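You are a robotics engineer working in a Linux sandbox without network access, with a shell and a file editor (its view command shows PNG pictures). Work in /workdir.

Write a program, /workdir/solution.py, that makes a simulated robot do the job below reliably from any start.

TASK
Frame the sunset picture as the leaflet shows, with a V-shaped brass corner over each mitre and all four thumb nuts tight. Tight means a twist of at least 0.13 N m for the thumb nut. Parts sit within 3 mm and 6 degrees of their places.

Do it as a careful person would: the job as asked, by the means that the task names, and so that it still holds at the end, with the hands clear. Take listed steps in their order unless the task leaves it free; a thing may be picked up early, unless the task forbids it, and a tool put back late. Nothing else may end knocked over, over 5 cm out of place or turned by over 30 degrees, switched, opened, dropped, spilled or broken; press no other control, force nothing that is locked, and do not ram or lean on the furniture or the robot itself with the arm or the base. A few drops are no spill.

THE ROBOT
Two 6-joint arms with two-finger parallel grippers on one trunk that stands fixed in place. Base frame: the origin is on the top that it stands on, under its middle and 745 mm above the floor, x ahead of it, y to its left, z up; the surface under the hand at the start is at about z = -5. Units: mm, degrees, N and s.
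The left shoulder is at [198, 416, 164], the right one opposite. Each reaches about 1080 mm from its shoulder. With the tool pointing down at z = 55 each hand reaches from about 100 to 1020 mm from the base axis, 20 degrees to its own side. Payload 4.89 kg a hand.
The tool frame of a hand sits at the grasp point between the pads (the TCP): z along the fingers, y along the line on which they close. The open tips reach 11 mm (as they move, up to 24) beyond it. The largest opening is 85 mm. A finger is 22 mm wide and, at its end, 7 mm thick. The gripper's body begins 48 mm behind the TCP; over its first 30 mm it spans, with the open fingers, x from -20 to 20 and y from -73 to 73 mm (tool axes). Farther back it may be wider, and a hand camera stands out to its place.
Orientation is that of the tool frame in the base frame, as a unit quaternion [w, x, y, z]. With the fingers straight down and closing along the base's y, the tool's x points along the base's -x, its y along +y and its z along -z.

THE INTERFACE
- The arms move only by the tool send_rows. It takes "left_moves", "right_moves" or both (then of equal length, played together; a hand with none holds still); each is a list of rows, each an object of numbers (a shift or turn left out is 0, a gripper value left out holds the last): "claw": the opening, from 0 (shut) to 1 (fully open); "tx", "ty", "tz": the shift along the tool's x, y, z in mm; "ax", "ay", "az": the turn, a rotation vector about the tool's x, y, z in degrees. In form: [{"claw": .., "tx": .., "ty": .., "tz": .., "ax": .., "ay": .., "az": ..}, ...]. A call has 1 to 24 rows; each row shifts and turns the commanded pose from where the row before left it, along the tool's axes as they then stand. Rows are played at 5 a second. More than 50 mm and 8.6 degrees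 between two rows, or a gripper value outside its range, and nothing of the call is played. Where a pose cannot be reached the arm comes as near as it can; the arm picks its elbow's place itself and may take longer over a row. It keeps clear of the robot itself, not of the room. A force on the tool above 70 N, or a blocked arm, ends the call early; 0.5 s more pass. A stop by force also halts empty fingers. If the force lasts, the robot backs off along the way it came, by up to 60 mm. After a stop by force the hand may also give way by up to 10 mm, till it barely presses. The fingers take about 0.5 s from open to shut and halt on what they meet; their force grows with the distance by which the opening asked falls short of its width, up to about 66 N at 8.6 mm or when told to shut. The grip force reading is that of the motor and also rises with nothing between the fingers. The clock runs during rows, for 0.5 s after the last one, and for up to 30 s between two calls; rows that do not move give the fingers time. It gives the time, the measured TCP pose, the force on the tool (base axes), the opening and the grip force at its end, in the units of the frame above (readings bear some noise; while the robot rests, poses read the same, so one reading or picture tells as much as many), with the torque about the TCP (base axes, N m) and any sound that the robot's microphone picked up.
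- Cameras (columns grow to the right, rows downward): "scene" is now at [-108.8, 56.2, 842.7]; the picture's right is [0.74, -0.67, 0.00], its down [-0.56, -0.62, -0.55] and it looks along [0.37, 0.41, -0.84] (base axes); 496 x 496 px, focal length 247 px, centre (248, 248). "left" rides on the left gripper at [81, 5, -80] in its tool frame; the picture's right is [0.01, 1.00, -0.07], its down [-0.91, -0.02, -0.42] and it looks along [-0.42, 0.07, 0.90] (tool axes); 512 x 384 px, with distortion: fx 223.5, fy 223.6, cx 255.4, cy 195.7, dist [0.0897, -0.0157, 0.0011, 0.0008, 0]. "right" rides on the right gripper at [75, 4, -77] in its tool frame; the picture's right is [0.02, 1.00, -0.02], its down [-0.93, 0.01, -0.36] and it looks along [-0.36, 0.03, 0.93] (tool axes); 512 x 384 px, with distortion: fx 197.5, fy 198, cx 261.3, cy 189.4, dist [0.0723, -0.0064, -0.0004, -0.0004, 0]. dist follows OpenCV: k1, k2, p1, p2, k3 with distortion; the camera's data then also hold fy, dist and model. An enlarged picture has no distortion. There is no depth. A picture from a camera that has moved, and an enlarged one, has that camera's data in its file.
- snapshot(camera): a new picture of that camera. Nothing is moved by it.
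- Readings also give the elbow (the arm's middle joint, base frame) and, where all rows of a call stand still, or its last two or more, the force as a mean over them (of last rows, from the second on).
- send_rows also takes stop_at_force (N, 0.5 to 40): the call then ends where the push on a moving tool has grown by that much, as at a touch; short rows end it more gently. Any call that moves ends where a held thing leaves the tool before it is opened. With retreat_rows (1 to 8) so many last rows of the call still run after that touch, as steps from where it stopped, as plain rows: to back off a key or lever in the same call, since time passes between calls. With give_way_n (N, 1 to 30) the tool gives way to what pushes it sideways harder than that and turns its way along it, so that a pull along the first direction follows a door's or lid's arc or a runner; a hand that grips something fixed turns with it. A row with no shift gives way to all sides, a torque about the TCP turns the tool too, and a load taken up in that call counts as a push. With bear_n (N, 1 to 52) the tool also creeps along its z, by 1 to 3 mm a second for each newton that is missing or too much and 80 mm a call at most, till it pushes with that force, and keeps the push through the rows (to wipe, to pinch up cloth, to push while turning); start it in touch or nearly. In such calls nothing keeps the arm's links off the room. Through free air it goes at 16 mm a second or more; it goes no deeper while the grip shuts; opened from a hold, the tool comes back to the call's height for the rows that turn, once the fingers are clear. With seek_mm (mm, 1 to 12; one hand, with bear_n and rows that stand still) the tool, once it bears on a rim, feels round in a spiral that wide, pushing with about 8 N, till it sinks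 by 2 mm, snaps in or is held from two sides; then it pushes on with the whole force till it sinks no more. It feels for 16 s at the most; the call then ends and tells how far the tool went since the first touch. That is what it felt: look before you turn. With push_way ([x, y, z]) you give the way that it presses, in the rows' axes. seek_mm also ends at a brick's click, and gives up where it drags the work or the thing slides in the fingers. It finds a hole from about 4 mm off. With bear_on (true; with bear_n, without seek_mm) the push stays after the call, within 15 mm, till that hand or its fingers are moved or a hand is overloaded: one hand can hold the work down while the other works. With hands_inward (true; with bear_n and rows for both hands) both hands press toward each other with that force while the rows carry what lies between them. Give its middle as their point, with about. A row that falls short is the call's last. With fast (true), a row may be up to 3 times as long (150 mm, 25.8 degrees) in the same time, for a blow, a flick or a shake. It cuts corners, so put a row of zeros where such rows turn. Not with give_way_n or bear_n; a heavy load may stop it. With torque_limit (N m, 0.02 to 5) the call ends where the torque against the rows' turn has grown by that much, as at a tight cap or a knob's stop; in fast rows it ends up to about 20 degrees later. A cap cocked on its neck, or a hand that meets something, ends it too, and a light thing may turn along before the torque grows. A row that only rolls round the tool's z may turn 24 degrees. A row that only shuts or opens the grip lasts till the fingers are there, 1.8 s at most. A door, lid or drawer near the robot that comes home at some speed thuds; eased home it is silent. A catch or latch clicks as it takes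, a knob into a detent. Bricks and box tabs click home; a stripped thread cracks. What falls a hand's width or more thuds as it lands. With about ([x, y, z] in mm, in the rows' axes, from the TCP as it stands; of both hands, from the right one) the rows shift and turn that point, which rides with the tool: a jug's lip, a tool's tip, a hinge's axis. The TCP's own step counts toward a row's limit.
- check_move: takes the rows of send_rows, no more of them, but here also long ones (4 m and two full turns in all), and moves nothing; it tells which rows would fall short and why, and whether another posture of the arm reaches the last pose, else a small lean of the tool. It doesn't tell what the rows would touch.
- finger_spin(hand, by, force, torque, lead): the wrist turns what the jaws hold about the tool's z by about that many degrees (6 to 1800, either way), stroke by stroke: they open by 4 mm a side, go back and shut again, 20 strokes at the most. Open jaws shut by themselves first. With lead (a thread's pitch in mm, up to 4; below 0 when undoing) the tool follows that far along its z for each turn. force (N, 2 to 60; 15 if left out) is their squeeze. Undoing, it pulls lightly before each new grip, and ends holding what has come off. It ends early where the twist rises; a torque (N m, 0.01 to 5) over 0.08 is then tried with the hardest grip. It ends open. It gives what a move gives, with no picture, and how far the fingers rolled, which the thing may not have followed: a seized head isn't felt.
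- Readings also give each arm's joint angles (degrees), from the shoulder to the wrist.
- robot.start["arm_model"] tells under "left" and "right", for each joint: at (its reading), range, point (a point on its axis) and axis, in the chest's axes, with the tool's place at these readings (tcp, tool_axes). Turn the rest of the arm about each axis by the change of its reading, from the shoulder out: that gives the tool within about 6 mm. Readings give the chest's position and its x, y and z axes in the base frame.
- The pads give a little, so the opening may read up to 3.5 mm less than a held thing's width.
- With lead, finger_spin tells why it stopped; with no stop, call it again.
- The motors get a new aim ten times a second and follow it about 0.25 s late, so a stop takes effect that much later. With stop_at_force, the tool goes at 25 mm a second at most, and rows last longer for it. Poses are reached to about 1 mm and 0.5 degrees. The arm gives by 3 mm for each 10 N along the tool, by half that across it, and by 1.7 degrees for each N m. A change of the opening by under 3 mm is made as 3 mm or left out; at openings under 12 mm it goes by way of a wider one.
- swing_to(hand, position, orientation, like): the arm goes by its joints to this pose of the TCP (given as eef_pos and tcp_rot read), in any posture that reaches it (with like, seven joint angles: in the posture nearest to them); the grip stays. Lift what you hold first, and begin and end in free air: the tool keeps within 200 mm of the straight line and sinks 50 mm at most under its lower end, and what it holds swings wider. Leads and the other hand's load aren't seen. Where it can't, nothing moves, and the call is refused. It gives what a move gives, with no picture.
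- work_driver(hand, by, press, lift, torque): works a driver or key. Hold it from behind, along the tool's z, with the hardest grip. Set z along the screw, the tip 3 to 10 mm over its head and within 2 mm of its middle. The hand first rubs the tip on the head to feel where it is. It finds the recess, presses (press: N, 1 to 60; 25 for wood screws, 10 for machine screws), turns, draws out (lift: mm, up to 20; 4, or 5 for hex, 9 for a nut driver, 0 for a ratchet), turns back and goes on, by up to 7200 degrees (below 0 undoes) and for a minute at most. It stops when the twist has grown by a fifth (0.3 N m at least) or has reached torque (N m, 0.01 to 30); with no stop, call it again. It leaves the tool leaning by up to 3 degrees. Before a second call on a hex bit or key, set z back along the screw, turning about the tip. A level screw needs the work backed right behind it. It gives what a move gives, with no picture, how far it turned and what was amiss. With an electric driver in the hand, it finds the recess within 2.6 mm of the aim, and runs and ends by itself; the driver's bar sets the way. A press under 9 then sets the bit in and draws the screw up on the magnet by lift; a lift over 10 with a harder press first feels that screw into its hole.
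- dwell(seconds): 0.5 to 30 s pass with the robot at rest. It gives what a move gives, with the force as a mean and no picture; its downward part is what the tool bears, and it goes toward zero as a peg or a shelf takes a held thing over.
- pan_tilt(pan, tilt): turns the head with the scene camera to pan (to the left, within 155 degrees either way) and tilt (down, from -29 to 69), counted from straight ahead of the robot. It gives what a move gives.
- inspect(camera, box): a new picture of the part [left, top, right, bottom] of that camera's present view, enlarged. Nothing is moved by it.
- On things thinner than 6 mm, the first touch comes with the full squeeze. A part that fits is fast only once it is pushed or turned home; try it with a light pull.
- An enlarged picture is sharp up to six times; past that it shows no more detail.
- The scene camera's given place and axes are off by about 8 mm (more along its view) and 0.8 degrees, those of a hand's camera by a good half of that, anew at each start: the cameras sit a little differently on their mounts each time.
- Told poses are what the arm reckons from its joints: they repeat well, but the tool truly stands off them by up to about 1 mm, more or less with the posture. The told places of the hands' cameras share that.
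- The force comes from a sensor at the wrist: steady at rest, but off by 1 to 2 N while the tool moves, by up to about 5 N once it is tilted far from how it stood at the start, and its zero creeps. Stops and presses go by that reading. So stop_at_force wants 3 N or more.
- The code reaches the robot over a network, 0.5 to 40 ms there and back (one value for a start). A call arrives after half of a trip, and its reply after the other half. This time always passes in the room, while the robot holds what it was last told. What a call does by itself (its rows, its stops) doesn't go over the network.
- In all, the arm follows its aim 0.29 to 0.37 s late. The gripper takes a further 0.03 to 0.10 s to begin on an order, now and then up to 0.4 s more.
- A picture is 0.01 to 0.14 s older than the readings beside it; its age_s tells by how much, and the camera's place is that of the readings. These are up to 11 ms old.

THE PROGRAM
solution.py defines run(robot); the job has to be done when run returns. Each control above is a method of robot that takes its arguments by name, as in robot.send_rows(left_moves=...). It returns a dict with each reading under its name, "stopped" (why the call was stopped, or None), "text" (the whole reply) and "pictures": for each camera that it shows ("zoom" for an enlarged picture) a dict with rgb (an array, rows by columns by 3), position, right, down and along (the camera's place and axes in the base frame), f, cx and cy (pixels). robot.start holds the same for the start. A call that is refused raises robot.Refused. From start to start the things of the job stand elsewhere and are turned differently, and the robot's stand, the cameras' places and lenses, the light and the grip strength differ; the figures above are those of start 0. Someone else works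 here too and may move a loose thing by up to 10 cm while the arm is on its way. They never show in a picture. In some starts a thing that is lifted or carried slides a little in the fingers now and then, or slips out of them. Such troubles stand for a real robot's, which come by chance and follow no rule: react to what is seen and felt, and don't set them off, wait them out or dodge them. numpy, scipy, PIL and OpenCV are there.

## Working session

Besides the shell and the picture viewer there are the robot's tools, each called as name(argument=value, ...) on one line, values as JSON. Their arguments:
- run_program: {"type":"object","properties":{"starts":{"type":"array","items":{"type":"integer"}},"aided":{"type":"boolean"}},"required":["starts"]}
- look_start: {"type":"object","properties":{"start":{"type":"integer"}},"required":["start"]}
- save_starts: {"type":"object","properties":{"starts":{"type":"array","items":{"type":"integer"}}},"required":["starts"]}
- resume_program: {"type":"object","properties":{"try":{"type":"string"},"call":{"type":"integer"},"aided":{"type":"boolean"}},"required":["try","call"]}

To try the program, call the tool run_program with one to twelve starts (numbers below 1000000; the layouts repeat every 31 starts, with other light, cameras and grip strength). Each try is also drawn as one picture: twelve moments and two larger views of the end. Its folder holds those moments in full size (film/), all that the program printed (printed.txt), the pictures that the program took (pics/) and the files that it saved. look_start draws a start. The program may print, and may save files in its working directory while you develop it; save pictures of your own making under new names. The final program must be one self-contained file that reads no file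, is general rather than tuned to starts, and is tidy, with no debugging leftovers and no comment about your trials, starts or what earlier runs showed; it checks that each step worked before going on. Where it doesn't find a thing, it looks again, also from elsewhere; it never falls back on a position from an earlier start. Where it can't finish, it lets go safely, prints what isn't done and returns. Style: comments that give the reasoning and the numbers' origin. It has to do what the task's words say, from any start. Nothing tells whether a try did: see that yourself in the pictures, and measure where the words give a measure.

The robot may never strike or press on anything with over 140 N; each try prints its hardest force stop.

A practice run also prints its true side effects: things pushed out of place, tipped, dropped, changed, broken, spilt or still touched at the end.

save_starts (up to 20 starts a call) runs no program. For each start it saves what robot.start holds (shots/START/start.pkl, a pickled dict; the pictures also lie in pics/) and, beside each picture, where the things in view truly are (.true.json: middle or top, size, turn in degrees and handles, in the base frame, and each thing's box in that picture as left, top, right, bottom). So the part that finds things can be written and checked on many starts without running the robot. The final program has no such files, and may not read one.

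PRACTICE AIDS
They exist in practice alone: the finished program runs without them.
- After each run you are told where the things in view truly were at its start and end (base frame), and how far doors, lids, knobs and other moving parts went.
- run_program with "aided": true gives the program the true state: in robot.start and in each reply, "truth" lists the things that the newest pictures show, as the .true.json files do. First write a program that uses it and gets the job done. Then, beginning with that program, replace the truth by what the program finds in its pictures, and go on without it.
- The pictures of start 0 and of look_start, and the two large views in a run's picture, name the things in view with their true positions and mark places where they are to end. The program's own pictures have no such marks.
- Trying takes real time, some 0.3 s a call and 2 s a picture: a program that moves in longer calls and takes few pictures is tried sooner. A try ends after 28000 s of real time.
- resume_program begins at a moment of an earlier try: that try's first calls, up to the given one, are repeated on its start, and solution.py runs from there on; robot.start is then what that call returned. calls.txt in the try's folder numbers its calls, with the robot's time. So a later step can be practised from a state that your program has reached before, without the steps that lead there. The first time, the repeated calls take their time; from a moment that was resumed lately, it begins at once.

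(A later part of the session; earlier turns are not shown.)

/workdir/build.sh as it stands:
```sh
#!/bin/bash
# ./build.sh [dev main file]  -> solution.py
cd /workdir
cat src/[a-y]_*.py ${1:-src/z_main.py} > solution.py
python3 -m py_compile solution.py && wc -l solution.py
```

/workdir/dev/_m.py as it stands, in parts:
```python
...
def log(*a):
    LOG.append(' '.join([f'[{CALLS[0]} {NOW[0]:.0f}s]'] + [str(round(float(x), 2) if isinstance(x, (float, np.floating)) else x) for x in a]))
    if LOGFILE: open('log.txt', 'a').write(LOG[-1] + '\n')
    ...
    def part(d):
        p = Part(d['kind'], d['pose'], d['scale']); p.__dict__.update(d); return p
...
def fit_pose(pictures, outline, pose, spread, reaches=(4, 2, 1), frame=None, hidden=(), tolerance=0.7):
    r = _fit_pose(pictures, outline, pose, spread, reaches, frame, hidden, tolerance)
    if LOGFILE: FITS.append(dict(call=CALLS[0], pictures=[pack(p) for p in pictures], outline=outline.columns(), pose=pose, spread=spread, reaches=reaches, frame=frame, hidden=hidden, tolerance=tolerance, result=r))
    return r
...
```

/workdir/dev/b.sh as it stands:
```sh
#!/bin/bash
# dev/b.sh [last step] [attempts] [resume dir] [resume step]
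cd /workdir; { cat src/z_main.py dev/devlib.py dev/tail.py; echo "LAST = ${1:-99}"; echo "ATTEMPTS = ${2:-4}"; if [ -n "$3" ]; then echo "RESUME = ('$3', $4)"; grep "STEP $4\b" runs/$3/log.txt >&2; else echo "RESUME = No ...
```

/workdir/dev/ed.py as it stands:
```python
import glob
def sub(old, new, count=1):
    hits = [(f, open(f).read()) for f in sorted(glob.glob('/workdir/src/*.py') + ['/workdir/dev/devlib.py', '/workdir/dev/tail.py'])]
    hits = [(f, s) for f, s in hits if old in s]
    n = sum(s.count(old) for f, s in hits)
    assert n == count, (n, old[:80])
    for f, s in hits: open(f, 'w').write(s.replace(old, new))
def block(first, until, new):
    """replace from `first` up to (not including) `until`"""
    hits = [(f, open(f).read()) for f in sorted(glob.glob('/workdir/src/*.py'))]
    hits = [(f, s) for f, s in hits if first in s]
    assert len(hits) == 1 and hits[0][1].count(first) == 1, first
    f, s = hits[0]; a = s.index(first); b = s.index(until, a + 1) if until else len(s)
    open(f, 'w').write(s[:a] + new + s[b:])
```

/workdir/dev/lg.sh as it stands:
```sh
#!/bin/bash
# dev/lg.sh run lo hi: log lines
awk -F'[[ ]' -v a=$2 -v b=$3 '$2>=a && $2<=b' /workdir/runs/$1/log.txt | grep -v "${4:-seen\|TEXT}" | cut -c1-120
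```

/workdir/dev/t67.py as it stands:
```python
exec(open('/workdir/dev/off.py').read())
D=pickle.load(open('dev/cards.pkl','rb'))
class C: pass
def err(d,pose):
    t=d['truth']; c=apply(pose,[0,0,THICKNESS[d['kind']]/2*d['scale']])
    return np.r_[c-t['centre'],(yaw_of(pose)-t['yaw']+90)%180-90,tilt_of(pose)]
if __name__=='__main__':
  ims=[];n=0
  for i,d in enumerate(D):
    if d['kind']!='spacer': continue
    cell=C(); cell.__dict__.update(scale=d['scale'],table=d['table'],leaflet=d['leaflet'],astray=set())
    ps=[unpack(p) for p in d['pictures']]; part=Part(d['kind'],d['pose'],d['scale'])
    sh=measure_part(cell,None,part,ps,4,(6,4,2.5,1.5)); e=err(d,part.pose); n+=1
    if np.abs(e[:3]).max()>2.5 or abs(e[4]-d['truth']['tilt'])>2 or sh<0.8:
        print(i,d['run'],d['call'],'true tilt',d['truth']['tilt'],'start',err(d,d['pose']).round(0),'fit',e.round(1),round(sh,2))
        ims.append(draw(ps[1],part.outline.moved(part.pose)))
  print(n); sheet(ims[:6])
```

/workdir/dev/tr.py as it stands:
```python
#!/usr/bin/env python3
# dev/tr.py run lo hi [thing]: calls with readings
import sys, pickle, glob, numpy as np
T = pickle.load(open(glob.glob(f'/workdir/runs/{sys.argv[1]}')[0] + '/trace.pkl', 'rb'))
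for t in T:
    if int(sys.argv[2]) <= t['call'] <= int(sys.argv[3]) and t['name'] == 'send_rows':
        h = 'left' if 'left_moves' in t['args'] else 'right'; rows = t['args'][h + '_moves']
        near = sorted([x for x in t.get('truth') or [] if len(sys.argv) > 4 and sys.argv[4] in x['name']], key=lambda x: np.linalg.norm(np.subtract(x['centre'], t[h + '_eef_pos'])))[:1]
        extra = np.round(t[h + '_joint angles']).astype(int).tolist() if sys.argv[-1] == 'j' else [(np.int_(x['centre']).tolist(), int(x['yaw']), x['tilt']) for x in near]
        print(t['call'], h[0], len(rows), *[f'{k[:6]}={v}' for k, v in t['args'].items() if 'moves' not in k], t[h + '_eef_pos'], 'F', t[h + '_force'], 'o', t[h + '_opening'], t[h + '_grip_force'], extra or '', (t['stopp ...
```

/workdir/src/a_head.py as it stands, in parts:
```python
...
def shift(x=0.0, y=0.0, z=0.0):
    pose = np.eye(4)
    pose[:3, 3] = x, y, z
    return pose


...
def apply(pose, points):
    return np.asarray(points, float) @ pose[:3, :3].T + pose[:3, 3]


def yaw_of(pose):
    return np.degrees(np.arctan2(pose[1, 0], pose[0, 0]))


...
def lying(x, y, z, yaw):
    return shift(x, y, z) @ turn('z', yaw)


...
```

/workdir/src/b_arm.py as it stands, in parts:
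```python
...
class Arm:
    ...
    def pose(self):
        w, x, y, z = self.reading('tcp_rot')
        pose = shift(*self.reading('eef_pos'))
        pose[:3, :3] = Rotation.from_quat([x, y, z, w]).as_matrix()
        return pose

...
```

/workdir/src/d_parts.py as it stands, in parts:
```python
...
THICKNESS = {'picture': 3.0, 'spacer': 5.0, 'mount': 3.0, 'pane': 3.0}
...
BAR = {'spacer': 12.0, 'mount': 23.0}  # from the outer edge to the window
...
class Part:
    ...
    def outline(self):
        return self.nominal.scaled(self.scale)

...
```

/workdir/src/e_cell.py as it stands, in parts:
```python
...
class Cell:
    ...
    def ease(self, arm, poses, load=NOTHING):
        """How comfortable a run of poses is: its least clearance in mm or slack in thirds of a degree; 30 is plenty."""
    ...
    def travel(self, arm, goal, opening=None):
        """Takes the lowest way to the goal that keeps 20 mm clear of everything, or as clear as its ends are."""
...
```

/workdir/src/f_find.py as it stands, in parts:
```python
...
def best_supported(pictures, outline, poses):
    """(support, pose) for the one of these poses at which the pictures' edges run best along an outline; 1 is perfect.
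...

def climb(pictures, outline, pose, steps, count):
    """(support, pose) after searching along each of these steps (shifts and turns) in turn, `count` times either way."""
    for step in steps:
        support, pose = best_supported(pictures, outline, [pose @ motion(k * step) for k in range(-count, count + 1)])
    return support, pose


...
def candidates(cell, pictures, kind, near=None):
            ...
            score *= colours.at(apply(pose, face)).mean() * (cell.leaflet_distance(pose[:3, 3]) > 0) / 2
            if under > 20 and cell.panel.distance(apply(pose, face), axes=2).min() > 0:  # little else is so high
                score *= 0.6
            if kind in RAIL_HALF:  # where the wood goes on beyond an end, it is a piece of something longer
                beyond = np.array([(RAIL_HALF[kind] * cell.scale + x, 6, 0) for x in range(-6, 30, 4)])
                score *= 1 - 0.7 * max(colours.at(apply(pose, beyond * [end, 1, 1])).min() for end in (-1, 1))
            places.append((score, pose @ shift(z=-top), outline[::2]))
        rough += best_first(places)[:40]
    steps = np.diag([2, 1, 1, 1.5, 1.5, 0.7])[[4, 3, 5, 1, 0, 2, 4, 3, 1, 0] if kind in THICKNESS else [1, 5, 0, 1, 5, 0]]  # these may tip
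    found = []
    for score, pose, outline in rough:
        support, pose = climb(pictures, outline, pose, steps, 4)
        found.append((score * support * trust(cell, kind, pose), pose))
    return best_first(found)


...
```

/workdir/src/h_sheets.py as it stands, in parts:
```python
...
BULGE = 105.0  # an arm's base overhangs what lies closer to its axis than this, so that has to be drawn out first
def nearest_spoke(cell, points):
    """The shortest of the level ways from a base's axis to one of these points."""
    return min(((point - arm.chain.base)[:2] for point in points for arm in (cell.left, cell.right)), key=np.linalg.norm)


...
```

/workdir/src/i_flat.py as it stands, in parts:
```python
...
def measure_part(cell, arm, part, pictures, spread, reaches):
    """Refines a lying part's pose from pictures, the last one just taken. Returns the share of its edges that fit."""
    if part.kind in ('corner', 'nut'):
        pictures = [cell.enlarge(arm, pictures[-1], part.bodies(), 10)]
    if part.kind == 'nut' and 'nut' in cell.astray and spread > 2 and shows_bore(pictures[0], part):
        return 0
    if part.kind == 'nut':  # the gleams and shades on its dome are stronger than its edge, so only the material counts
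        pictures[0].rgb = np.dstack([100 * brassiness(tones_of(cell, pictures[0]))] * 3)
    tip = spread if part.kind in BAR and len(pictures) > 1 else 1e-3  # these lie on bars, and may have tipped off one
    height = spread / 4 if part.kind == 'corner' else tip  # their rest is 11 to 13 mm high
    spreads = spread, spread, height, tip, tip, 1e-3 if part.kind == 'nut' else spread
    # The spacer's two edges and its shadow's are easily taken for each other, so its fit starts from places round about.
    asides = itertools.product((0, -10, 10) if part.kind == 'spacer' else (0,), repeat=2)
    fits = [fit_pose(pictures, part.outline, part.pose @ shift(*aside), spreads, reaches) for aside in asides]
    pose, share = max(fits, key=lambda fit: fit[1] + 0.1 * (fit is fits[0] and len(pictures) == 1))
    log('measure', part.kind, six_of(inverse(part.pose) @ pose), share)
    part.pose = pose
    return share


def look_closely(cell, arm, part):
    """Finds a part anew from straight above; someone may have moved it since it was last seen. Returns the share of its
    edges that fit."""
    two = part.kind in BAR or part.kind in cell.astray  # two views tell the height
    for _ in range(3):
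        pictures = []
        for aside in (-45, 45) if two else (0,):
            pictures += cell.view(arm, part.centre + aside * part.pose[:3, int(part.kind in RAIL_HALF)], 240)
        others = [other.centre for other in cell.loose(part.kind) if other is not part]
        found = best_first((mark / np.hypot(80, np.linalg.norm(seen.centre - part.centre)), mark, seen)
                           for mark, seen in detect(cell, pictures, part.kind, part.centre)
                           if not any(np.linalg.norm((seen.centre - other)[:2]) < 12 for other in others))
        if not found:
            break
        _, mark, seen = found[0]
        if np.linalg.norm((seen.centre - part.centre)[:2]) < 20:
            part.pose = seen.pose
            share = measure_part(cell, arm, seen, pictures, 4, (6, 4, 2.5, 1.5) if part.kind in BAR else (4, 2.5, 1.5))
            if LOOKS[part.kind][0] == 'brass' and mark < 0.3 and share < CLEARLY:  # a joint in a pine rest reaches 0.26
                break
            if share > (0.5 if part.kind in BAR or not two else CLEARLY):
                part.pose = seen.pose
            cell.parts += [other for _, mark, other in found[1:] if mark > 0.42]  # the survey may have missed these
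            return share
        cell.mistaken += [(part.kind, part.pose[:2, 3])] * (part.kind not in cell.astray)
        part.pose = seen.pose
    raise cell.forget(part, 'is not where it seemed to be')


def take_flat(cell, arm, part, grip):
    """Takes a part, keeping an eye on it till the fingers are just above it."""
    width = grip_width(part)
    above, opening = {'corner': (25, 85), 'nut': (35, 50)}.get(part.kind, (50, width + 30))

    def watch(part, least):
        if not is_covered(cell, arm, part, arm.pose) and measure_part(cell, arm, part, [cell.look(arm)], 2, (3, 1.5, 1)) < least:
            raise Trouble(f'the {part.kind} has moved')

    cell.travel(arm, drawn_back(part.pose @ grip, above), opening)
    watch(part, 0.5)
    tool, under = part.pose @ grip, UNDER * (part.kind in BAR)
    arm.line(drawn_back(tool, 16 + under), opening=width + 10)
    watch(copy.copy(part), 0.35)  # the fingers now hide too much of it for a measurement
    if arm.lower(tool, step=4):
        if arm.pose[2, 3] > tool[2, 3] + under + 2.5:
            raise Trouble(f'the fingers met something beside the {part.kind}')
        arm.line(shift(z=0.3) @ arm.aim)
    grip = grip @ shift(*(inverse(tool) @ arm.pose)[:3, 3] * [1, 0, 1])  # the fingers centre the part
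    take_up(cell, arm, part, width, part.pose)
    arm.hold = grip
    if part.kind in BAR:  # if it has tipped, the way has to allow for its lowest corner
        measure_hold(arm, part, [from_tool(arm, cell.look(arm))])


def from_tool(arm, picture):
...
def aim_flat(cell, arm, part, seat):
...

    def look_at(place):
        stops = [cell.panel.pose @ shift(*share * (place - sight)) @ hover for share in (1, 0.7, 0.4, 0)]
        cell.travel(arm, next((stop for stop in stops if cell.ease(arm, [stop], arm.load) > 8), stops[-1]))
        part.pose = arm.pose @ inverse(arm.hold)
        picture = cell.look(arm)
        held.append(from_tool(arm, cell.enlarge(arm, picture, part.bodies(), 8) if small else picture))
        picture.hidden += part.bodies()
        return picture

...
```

```bash
cd /workdir; python - <<'EOF'
exec(open('dev/ed.py').read())
block("    # The spacer's two edges and its shadow's","    log('measure'","""    pose, share = fit_pose(pictures, part.outline, part.pose, spreads, reaches)
""")
sub("""def look_closely(""",'''def tell_from_shadow(part, pictures):
    """A card's shadow is a ring like the card, and the black spacer's is as dark. So fits are started from places round
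    about, and the one with the sharpest edges is taken."""
    flat = lying(*part.pose[:3, 3], yaw_of(part.pose))
    guesses = [part.pose] + [flat @ shift(x, y) for x in (0, -10, 10) for y in (0, -10, 10)]
    guesses = [climb(pictures, part.outline[::2], guess, TIPPING_STEPS, 4)[1] for guess in guesses]
    fits = [fit_pose(pictures, part.outline, guess, [4] * 6, (4, 2.5, 1.5))[0] for guess in guesses]
    part.pose = best_supported(pictures, part.outline, fits)[1]


def look_closely(''',1)
sub("""            share = measure_part(cell, arm, seen, pictures, 4, (6, 4, 2.5, 1.5) if part.kind in BAR else (4, 2.5, 1.5))
""","""            if part.kind in BAR:
                tell_from_shadow(seen, pictures)
            share = measure_part(cell, arm, seen, pictures, 4, (4, 2.5, 1.5))
""",1)
sub("""    steps = np.diag([2, 1, 1, 1.5, 1.5, 0.7])[[4, 3, 5, 1, 0, 2, 4, 3, 1, 0] if kind in THICKNESS else [1, 5, 0, 1, 5, 0]]  # these may tip
""","",1)
sub("climb(pictures, outline, pose, steps, 4)\n        found","climb(pictures, outline, pose, TIPPING_STEPS if kind in THICKNESS else LEVEL_STEPS, 4)\n        found",1)
sub("""def climb(""","""SEARCH_STEPS = np.diag([2, 1, 1, 1.5, 1.5, 0.7])  # shifts and turns; each moves a part's edges by about a pixel
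LEVEL_STEPS, TIPPING_STEPS = SEARCH_STEPS[[1, 5, 0, 1, 5, 0]], SEARCH_STEPS[[4, 3, 5, 1, 0, 2, 4, 3, 1, 0]]


def climb(""",1)
EOF
sed -i -e "s/    if d\['kind'\]!='spacer': continue/    if np.abs(err(d,d['pose'])[:2]).max()>18: continue/" -e "s/sh=measure_part(cell,None,part,ps,4,(6,4,2.5,1.5))/tell_from_shadow(part,ps); sh=measure_part(cell,None,part,ps,4,(4,2.5,1.5))/" -e "s/sh<0.8/sh<0.62/" dev/t67.py; time python dev/t67.py; dev/lg.sh 050_start372 150 260 | grep -v wiggle | cut -c1-110;  python dev/tr.py 050_start372 162 172 "window mount" | cut -c1-170; python dev/tr.py 050_start372 169 172 j | cut -c1-170
```

```text
111 049_start373 153 true tilt 5 start [ 0.  0.  1. -1.  5.] fit [ 0.3  1.3  0.4 -1.3  5.4] 0.57
139 050_start391 177 true tilt 5 start [10.  4.  2. -1. 12.] fit [ 0.  -0.3  0.2  0.6  4.7] 0.61
141 050_start391 250 true tilt 5 start [ 1.  0. -3.  1.  0.] fit [-0.5  0.4 -0.1  0.8  4.2] 0.62
145
[155 272s] measure mount [ 0.7  -0.03  0.28  0.16  1.48  0.18] 1.0
[155 272s] plan mount left lean 0 [12.6]
[158 278s] measure mount [-0.35  0.05 -0.    0.   -0.    0.04] 1.0
[161 280s] measure mount [ 0.18 -0.06 -0.    0.   -0.   -0.01] 0.94
[164 284s] grip mount 23.9 24.17
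[167 286s] in hand [ 0.39 -0.12  0.76 -1.54  0.29  0.02] 0.9
[170 294s] Trouble with the window mount: the left hand has met something.
[172 297s] Trouble letting go: the left arm: stopped in row 6 (left hand): the held thing left the tool; the c
[176 302s] panel [ 7.75  5.56 -2.  ] 0.71
[176 302s] plan mount left lean 0 [9.6]
[188 317s] measure mount [-0.   -0.78 -0.7   1.89  0.48 -0.73] 1.0
[188 317s] plan mount left lean 0 [12.46]
[191 328s] measure mount [ 0.12 -0.06  0.    0.    0.    0.  ] 1.0
[194 330s] measure mount [-0.02  0.08  0.    0.   -0.    0.02] 0.98
[196 333s] grip mount 23.9 24.17
[199 336s] in hand [ 1.03 -0.13 -1.64 -1.25 -7.01 -0.05] 0.8
[205 342s] panel [-0.31 -0.05  0.02] 0.86
[206 344s] in hand [-0.73  0.25  3.81 -2.39  3.51  0.09] 0.88
[208 347s] short 22.14 [-0.6  0.2  0.1]
[212 361s] Trouble with the window mount: the mount does not go down.
[220 375s] panel [-0.82 -0.35  0.04] 0.71
[220 375s] plan mount left lean 0 [12.46]
[226 388s] measure mount [ 0.18 -1.16 -0.68  2.36 -0.96 -0.32] 1.0
[226 388s] plan mount left lean 0 [12.47]
[229 400s] measure mount [-0.09 -0.27 -0.   -0.   -0.    0.01] 0.98
[232 402s] measure mount [-0.02 -0.03 -0.   -0.   -0.    0.02] 0.98
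[234 405s] grip mount 23.9 24.17
[237 407s] in hand [ 0.12  0.26 -0.14 -0.15 -0.02  0.01] 0.93
[243 413s] panel [-0.08  0.34  0.09] 1.0
[244 415s] in hand [-0.52 -0.08 -0.17  0.29 -0.05  0.04] 0.92
[246 419s] short 4.85 [-0.3  0.   0.1]
[250 427s] touch -0.28 0
[253 434s] touch -0.18 0
[254 435s] Done: the window mount.
[254 435s] STEP 6 the pane
[258 440s] rack [ 258.  1089.3   -4.4    2.6    0. ] 0.63
[258 440s] plans [(16, 1, (), -1), (16, 1, (), -1), (15, 1, (), 1)] 20
162 l 6 stop_a=4.0 [300.7, 904.2, 30.5] F [-0.1, -0.2, 0.9] o 34.0 0.3 [([367, 912, 9], -83, 0)] row 6: the force on the tool changed by as mu
163 l 1 [300.7, 904.2, 30.6] F [-0.2, 0.2, 0.7] o 34.0 0.1 [([367, 912, 9], -83, 0)] 
164 l 1 [300.9, 903.9, 31.3] F [0.1, 0.1, 2.9] o 23.9 38.1 [([367, 912, 9], -83, 0)] 
165 l 5 [300.7, 903.8, 70.7] F [1.2, -0.2, -1.4] o 23.9 38.0 [([367, 912, 48], -83, 0)] 
166 l 1 [300.7, 903.8, 70.5] F [0.7, -0.1, -1.5] o 23.9 37.4 [([367, 912, 48], -83, 0)] 
168 l 24 [250.0, 602.8, 90.2] F [7.3, 3.1, -0.6] o 23.9 37.9 [([184, 608, 65], 85, 2)] 
169 l 1 [253.8, 601.7, 92.8] F [25.4, 14.0, 1.9] o 23.9 37.7 [([188, 605, 67], 88, 3)] 
170 l 4 [249.3, 635.2, 87.7] F [-0.5, -1.1, 1.3] o 12.7 36.9 [([182, 658, 48], 63, 12)] 
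171 l 2 [250.1, 634.2, 87.0] F [2.1, -2.1, 1.6] o 6.9 37.7 [([181, 659, 47], 63, 12)] 
172 l 22 [261.5, 695.1, 86.1] F [0.1, 0.5, -0.2] o 0.0 28.9 [([195, 700, 32], 50, 6)] row 6: the held thing left the tool; the comm
169 l 1 [253.8, 601.7, 92.8] F [25.4, 14.0, 1.9] o 23.9 37.7 [-76, -32, 0, 152, 121, 88, 12] 
170 l 4 [249.3, 635.2, 87.7] F [-0.5, -1.1, 1.3] o 12.7 36.9 [-77, -23, 0, 148, 124, 90, -13] 
171 l 2 [250.1, 634.2, 87.0] F [2.1, -2.1, 1.6] o 6.9 37.7 [-77, -23, 0, 148, 124, 90, -13] 
172 l 22 [261.5, 695.1, 86.1] F [0.1, 0.5, -0.2] o 0.0 28.9 [-77, -11, 0, 141, 128, 90, -46] row 6: the held thing left the tool; the comm
real	3m57.281s
user	3m56.546s
sys	0m0.674s
```

```bash
cd /workdir; sed -n '/    def clearance/,/    def change_to/p' src/e_cell.py
```

```text
    def clearance(self, arm, joints, load=NOTHING, parked=False):
        """The least room that the arm, and what it holds, has to the room and to the other arm (once it is parked)."""
        centres, radii, link = arm.chain.spheres(joints), arm.chain.radii, arm.chain.link
        other = self.other(arm)
        theirs = other.chain.spheres(other.parking if parked else other.joints)
        points = apply(arm.chain.forward(joints), np.r_[load, [[0, 0, 15]]])
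        least = np.where(link < 5, 50, 0.7 * radii)  # check_move has the arms meet at these gaps; 50 is safe for all

        def gap(a, a_radii, b, b_radii):
            return np.min(np.linalg.norm(a[:, None] - b, axis=2) - np.reshape(a_radii, (-1, 1)) - b_radii)

        return min(self.room_clearance(arm, joints),
                   np.min((centres[:, 2] - radii)[(link > 0) & (link < 5)]) - self.table - 55,
                   max(gap(centres, radii + 50, theirs, other.chain.radii), gap(centres, radii + least, theirs, other.chain.radii) / 4),
                   gap(centres[link == 5], radii[link == 5], centres[link < 2], radii[link < 2]),
                   gap(points, 12, centres[link < 3], radii[link < 3]), gap(points, 0, theirs, other.chain.radii),
                   np.min(self.room_distance(points)) + 10, *(4 * np.abs(joints - stop).max() - 12 for stop in arm.barred))

    def ease(self, arm, poses, load=NOTHING):
        """How comfortable a run of poses is: its least clearance in mm or slack in thirds of a degree; 30 is plenty."""
        joints, least = arm.chain.solve(poses[0]), 30.0
        for pose in poses:
            joints = None if joints is None else arm.chain.follow(pose, joints)
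            if joints is None:
                return -99.0
            least = min(least, self.clearance(arm, joints, load, parked=True), 3 * arm.chain.slack(joints))
        return least

    # Ways

    def raised(self, arm, pose, height):
        """The pose, lifted if need be till the fingers and what they hold are this high over the table."""
        lowest = apply(pose, np.r_[arm.load, [[0, 0, 24]]])[:, 2].min()
        return shift(z=max(0, self.table + height - lowest)) @ pose

    def way(self, arm, goal, height, straight, radii):
        """Joint angles along a way: up to `height`, to within `radii` of the arm's base, across in a straight line or
        by the joints, and likewise down to the goal. None where the arm cannot follow."""
        chain = arm.chain
        tops = [self.raised(arm, pose, height) for pose in (arm.aim, goal)]
        spokes = [(pose[:3, 3] - chain.base)[:2] for pose in tops]
        ends = [shift(*unit(spoke) * np.clip(np.linalg.norm(spoke), *radii) - spoke) @ top for spoke, top in zip(spokes, tops)]
        path = [chain.follow(arm.aim, arm.joints)]

        def extend(a, b):
            distance, angle = apart(a, b)
            count = int(max(distance / 40, angle / 8)) + 1
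            for i in range(count if distance + angle > 0.5 else 0):
                if path[-1] is not None:
                    path.append(chain.follow(between(a, b, (i + 1) / count), path[-1]))

        extend(arm.aim, tops[0])
        extend(tops[0], ends[0])
        if straight:
            extend(*ends)
        else:
            first, last = path[-1], chain.solve(goal)
            last = chain.follow(ends[1], last)
            if first is None or last is None:
                return None
            poses = [chain.forward(first + share * (last - first)) for share in np.linspace(0, 1, 9)]
            length, angle = np.sum([apart(a, b) for a, b in zip(poses, poses[1:])], axis=0)
            count = int(max(length / 42, angle / 7.8)) + 1
            for share in np.arange(1, count + 1) / count:  # the joints' way may sag: keep it up
                joints = first + share * (last - first)
                path.append(chain.follow(self.raised(arm, chain.forward(joints), height), joints))
        extend(ends[1], tops[1])
        extend(tops[1], goal)
        return None if any(joints is None or chain.slack(joints) < -3 for joints in path[1:]) else path

    def travel(self, arm, goal, opening=None):
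        """Takes the lowest way to the goal that keeps 20 mm clear of everything, or as clear as its ends are."""
        last = arm.chain.solve(goal)
        if last is None:
            raise NoWay(f'the {arm.name} arm does not reach {goal[:3, 3].round()}')
        half = (arm.opening if opening is None else opening) / 2 + 7
        load = np.r_[arm.load, [[0, -half, 15], [0, half, 15]]]
        wanted = min(20, self.clearance(arm, arm.joints, load) - 2, self.clearance(arm, last, load) - 2)
        ways = []
        for height, radii, straight in WAYS:
            path = self.way(arm, goal, max(height, self.carry), straight, radii)
            if path is None:
                continue
            gap = min((self.clearance(arm, a + share * (b - a), load)
                       for a, b in zip(path, path[1:]) for share in (1 / 3, 2 / 3, 1)), default=wanted)
            if gap >= min(2 * wanted, wanted, 3):
                ways.append((gap, [arm.chain.forward(joints) for joints in path[1:-1]] + [goal]))
            if gap >= wanted:
                break
        if not ways:
            raise NoWay(f'the {arm.name} arm finds no clear way to {goal[:3, 3].round()}')
        poses = max(ways, key=lambda way: way[0])[1]
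        if arm.held:  # start and stop gently with a part in the hand
            poses = [between(arm.aim, poses[0], 0.3), *poses[:-1], between(([arm.aim] + poses)[-2], goal, 0.7), goal]
        start = arm.aim
        try:
            arm.play(poses, opening)
            if np.linalg.norm(arm.force) > 15:
                raise Blocked(f'the {arm.name} hand has met something')
        except Blocked:  # back off along the way, or every new way would start in the same touch
            reached = np.argmin([sum(apart(arm.pose, pose)) for pose in poses])
            arm.play([start, *poses][reached::-1][:3])
            raise
        if max(apart(arm.aim, goal)) > 1:
            arm.line(goal)
        distance, angle = apart(arm.pose, goal)
        if distance > 6 or angle > 3:
            raise Trouble(f'the {arm.name} arm ended {distance:.0f} mm and {angle:.0f} degrees off its aim')

    def draw_in(self, arm):
        """Back toward its base and up, without any swing: the one move that is safe before the room is known."""
        away = unit((arm.aim[:3, 3] - arm.chain.base)[:2])
        goal = lying(*(arm.chain.base[:2] + PARKED[0] * away), PARKED[1], yaw_of(arm.aim @ DOWN)) @ DOWN
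        arm.line(arm.chain.forward(np.r_[arm.joints[0], arm.chain.solve(goal)[1:]]), 45, opening=85)
        arm.parking = arm.joints

    def choose_parking(self):
        """An arm waits drawn in, and swung outward as far as the wall and the sheets in the rack let it: 120 degrees
        take even its shoulder, which sticks out sideways, out of the other arm's way."""
        for arm, side in ((self.left, 1), (self.right, -1)):
            def is_free(joints):
                centres, radii = arm.chain.spheres(joints), arm.chain.radii
                return np.min(self.leaflet_distance(centres) - radii) > 110 and self.room_clearance(arm, joints) > 20

            sweep = [arm.chain.solve(lying(*arm.chain.base[:2], PARKED[1], side * swing) @ shift(x=PARKED[0]) @ DOWN)
                     for swing in range(-20, 125, 5)]
            for arm.parking in itertools.takewhile(is_free, itertools.dropwhile(lambda joints: not is_free(joints), sweep)):
                pass

    def park(self, arm):
        if np.abs(arm.joints - arm.parking).max() > 3:
            self.travel(arm, arm.chain.forward(arm.parking), opening=85)

    def change_to(self, arm):
```

```bash
cd /workdir; sed -n '/^class Part/,$p' src/d_parts.py
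```

```text
class Part:
    def __init__(self, kind, pose, scale):
        self.kind, self.pose, self.scale = kind, pose, scale
        self.seat = None  # its pose on the panel, once it is there
        self.done = False  # of a sheet that was felt to lie flat, or a nut that is tight
        self.nominal, self.nominal_boxes = shape_of(kind)

    @property
    def outline(self):
        return self.nominal.scaled(self.scale)

    @property
    def boxes(self):
        return np.array(self.nominal_boxes, float) * self.scale

    @property
    def centre(self):
        return apply(self.pose, self.boxes.mean((0, 1)))

    @property
    def stands(self):
        return tilt_of(self.pose) > 60

    def bodies(self):
        return [apply(self.pose, box_corners(*box)) for box in self.boxes]

    def hull(self):
        """Points all over the part, in its own frame, no more than 40 mm apart."""
        grids = [[np.linspace(a, b, 2 + int((b - a) / 40)) for a, b in zip(*box)] for box in self.boxes]
        return np.concatenate([np.array(list(itertools.product(*grid))) for grid in grids])

    def distance(self, points, axes=3):
        """How far points are from the part; with two axes, as seen from above."""
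        local = apply(inverse(self.pose), points)[..., :axes]
        return np.min([box_distance(local, *box) for box in self.boxes[..., :axes]], axis=0)


def box_distance(points, low, high):
    beyond = np.maximum(low - points, points - high)
    return np.linalg.norm(np.maximum(beyond, 0), axis=-1) + np.minimum(beyond.max(-1), 0)


def seats_of(kind, scale):
    """The places for a kind of part on the panel. Each entry lists the turns in which the part fits there."""
    if kind in THICKNESS:
        return [[lying(0, 0, LEVEL[kind] * scale, yaw) for yaw in (0, 180)]]
    if kind in RAIL_HALF:
        yaws, out = ((0, 180), STUD[1]) if kind == 'long rail' else ((90, 270), STUD[0])
        return [[turn('z', yaw) @ shift(y=out * scale)] for yaw in yaws]
    studs = zip(rectangle(STUD[0] * scale, STUD[1] * scale), (180, 270, 0, 90))
    if kind == 'corner':
        return [[lying(x, y, RAIL_HEIGHT * scale, yaw)] for (x, y), yaw in studs]
    return [[lying(x, y, (RAIL_HEIGHT + BRASS) * scale, yaw) for yaw in range(0, 360, 45)] for (x, y), _ in studs]
```

```bash
cd /workdir; python - <<'EOF'
exec(open('dev/ed.py').read())
sub("""        cell.travel(arm, next((stop for stop in stops if cell.ease(arm, [stop], arm.load) > 8), stops[-1]))
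""","""        cell.travel(arm, next(filter(has_room, stops), stops[-1]))
""",1)
sub("""    def look_at(place):
""","""    def has_room(stop):
        return cell.ease(arm, [stop], arm.load) > 8 and np.linalg.norm(nearest_spoke(cell, apply(stop, arm.load))) > BULGE

    def look_at(place):
""",1)
EOF
dev/b.sh 99 9; df -h . | tail -1; du -sh runs
```

```text
2828 solution.py
/dev/vda        252G   13G   69G  16% /
12G	runs
```

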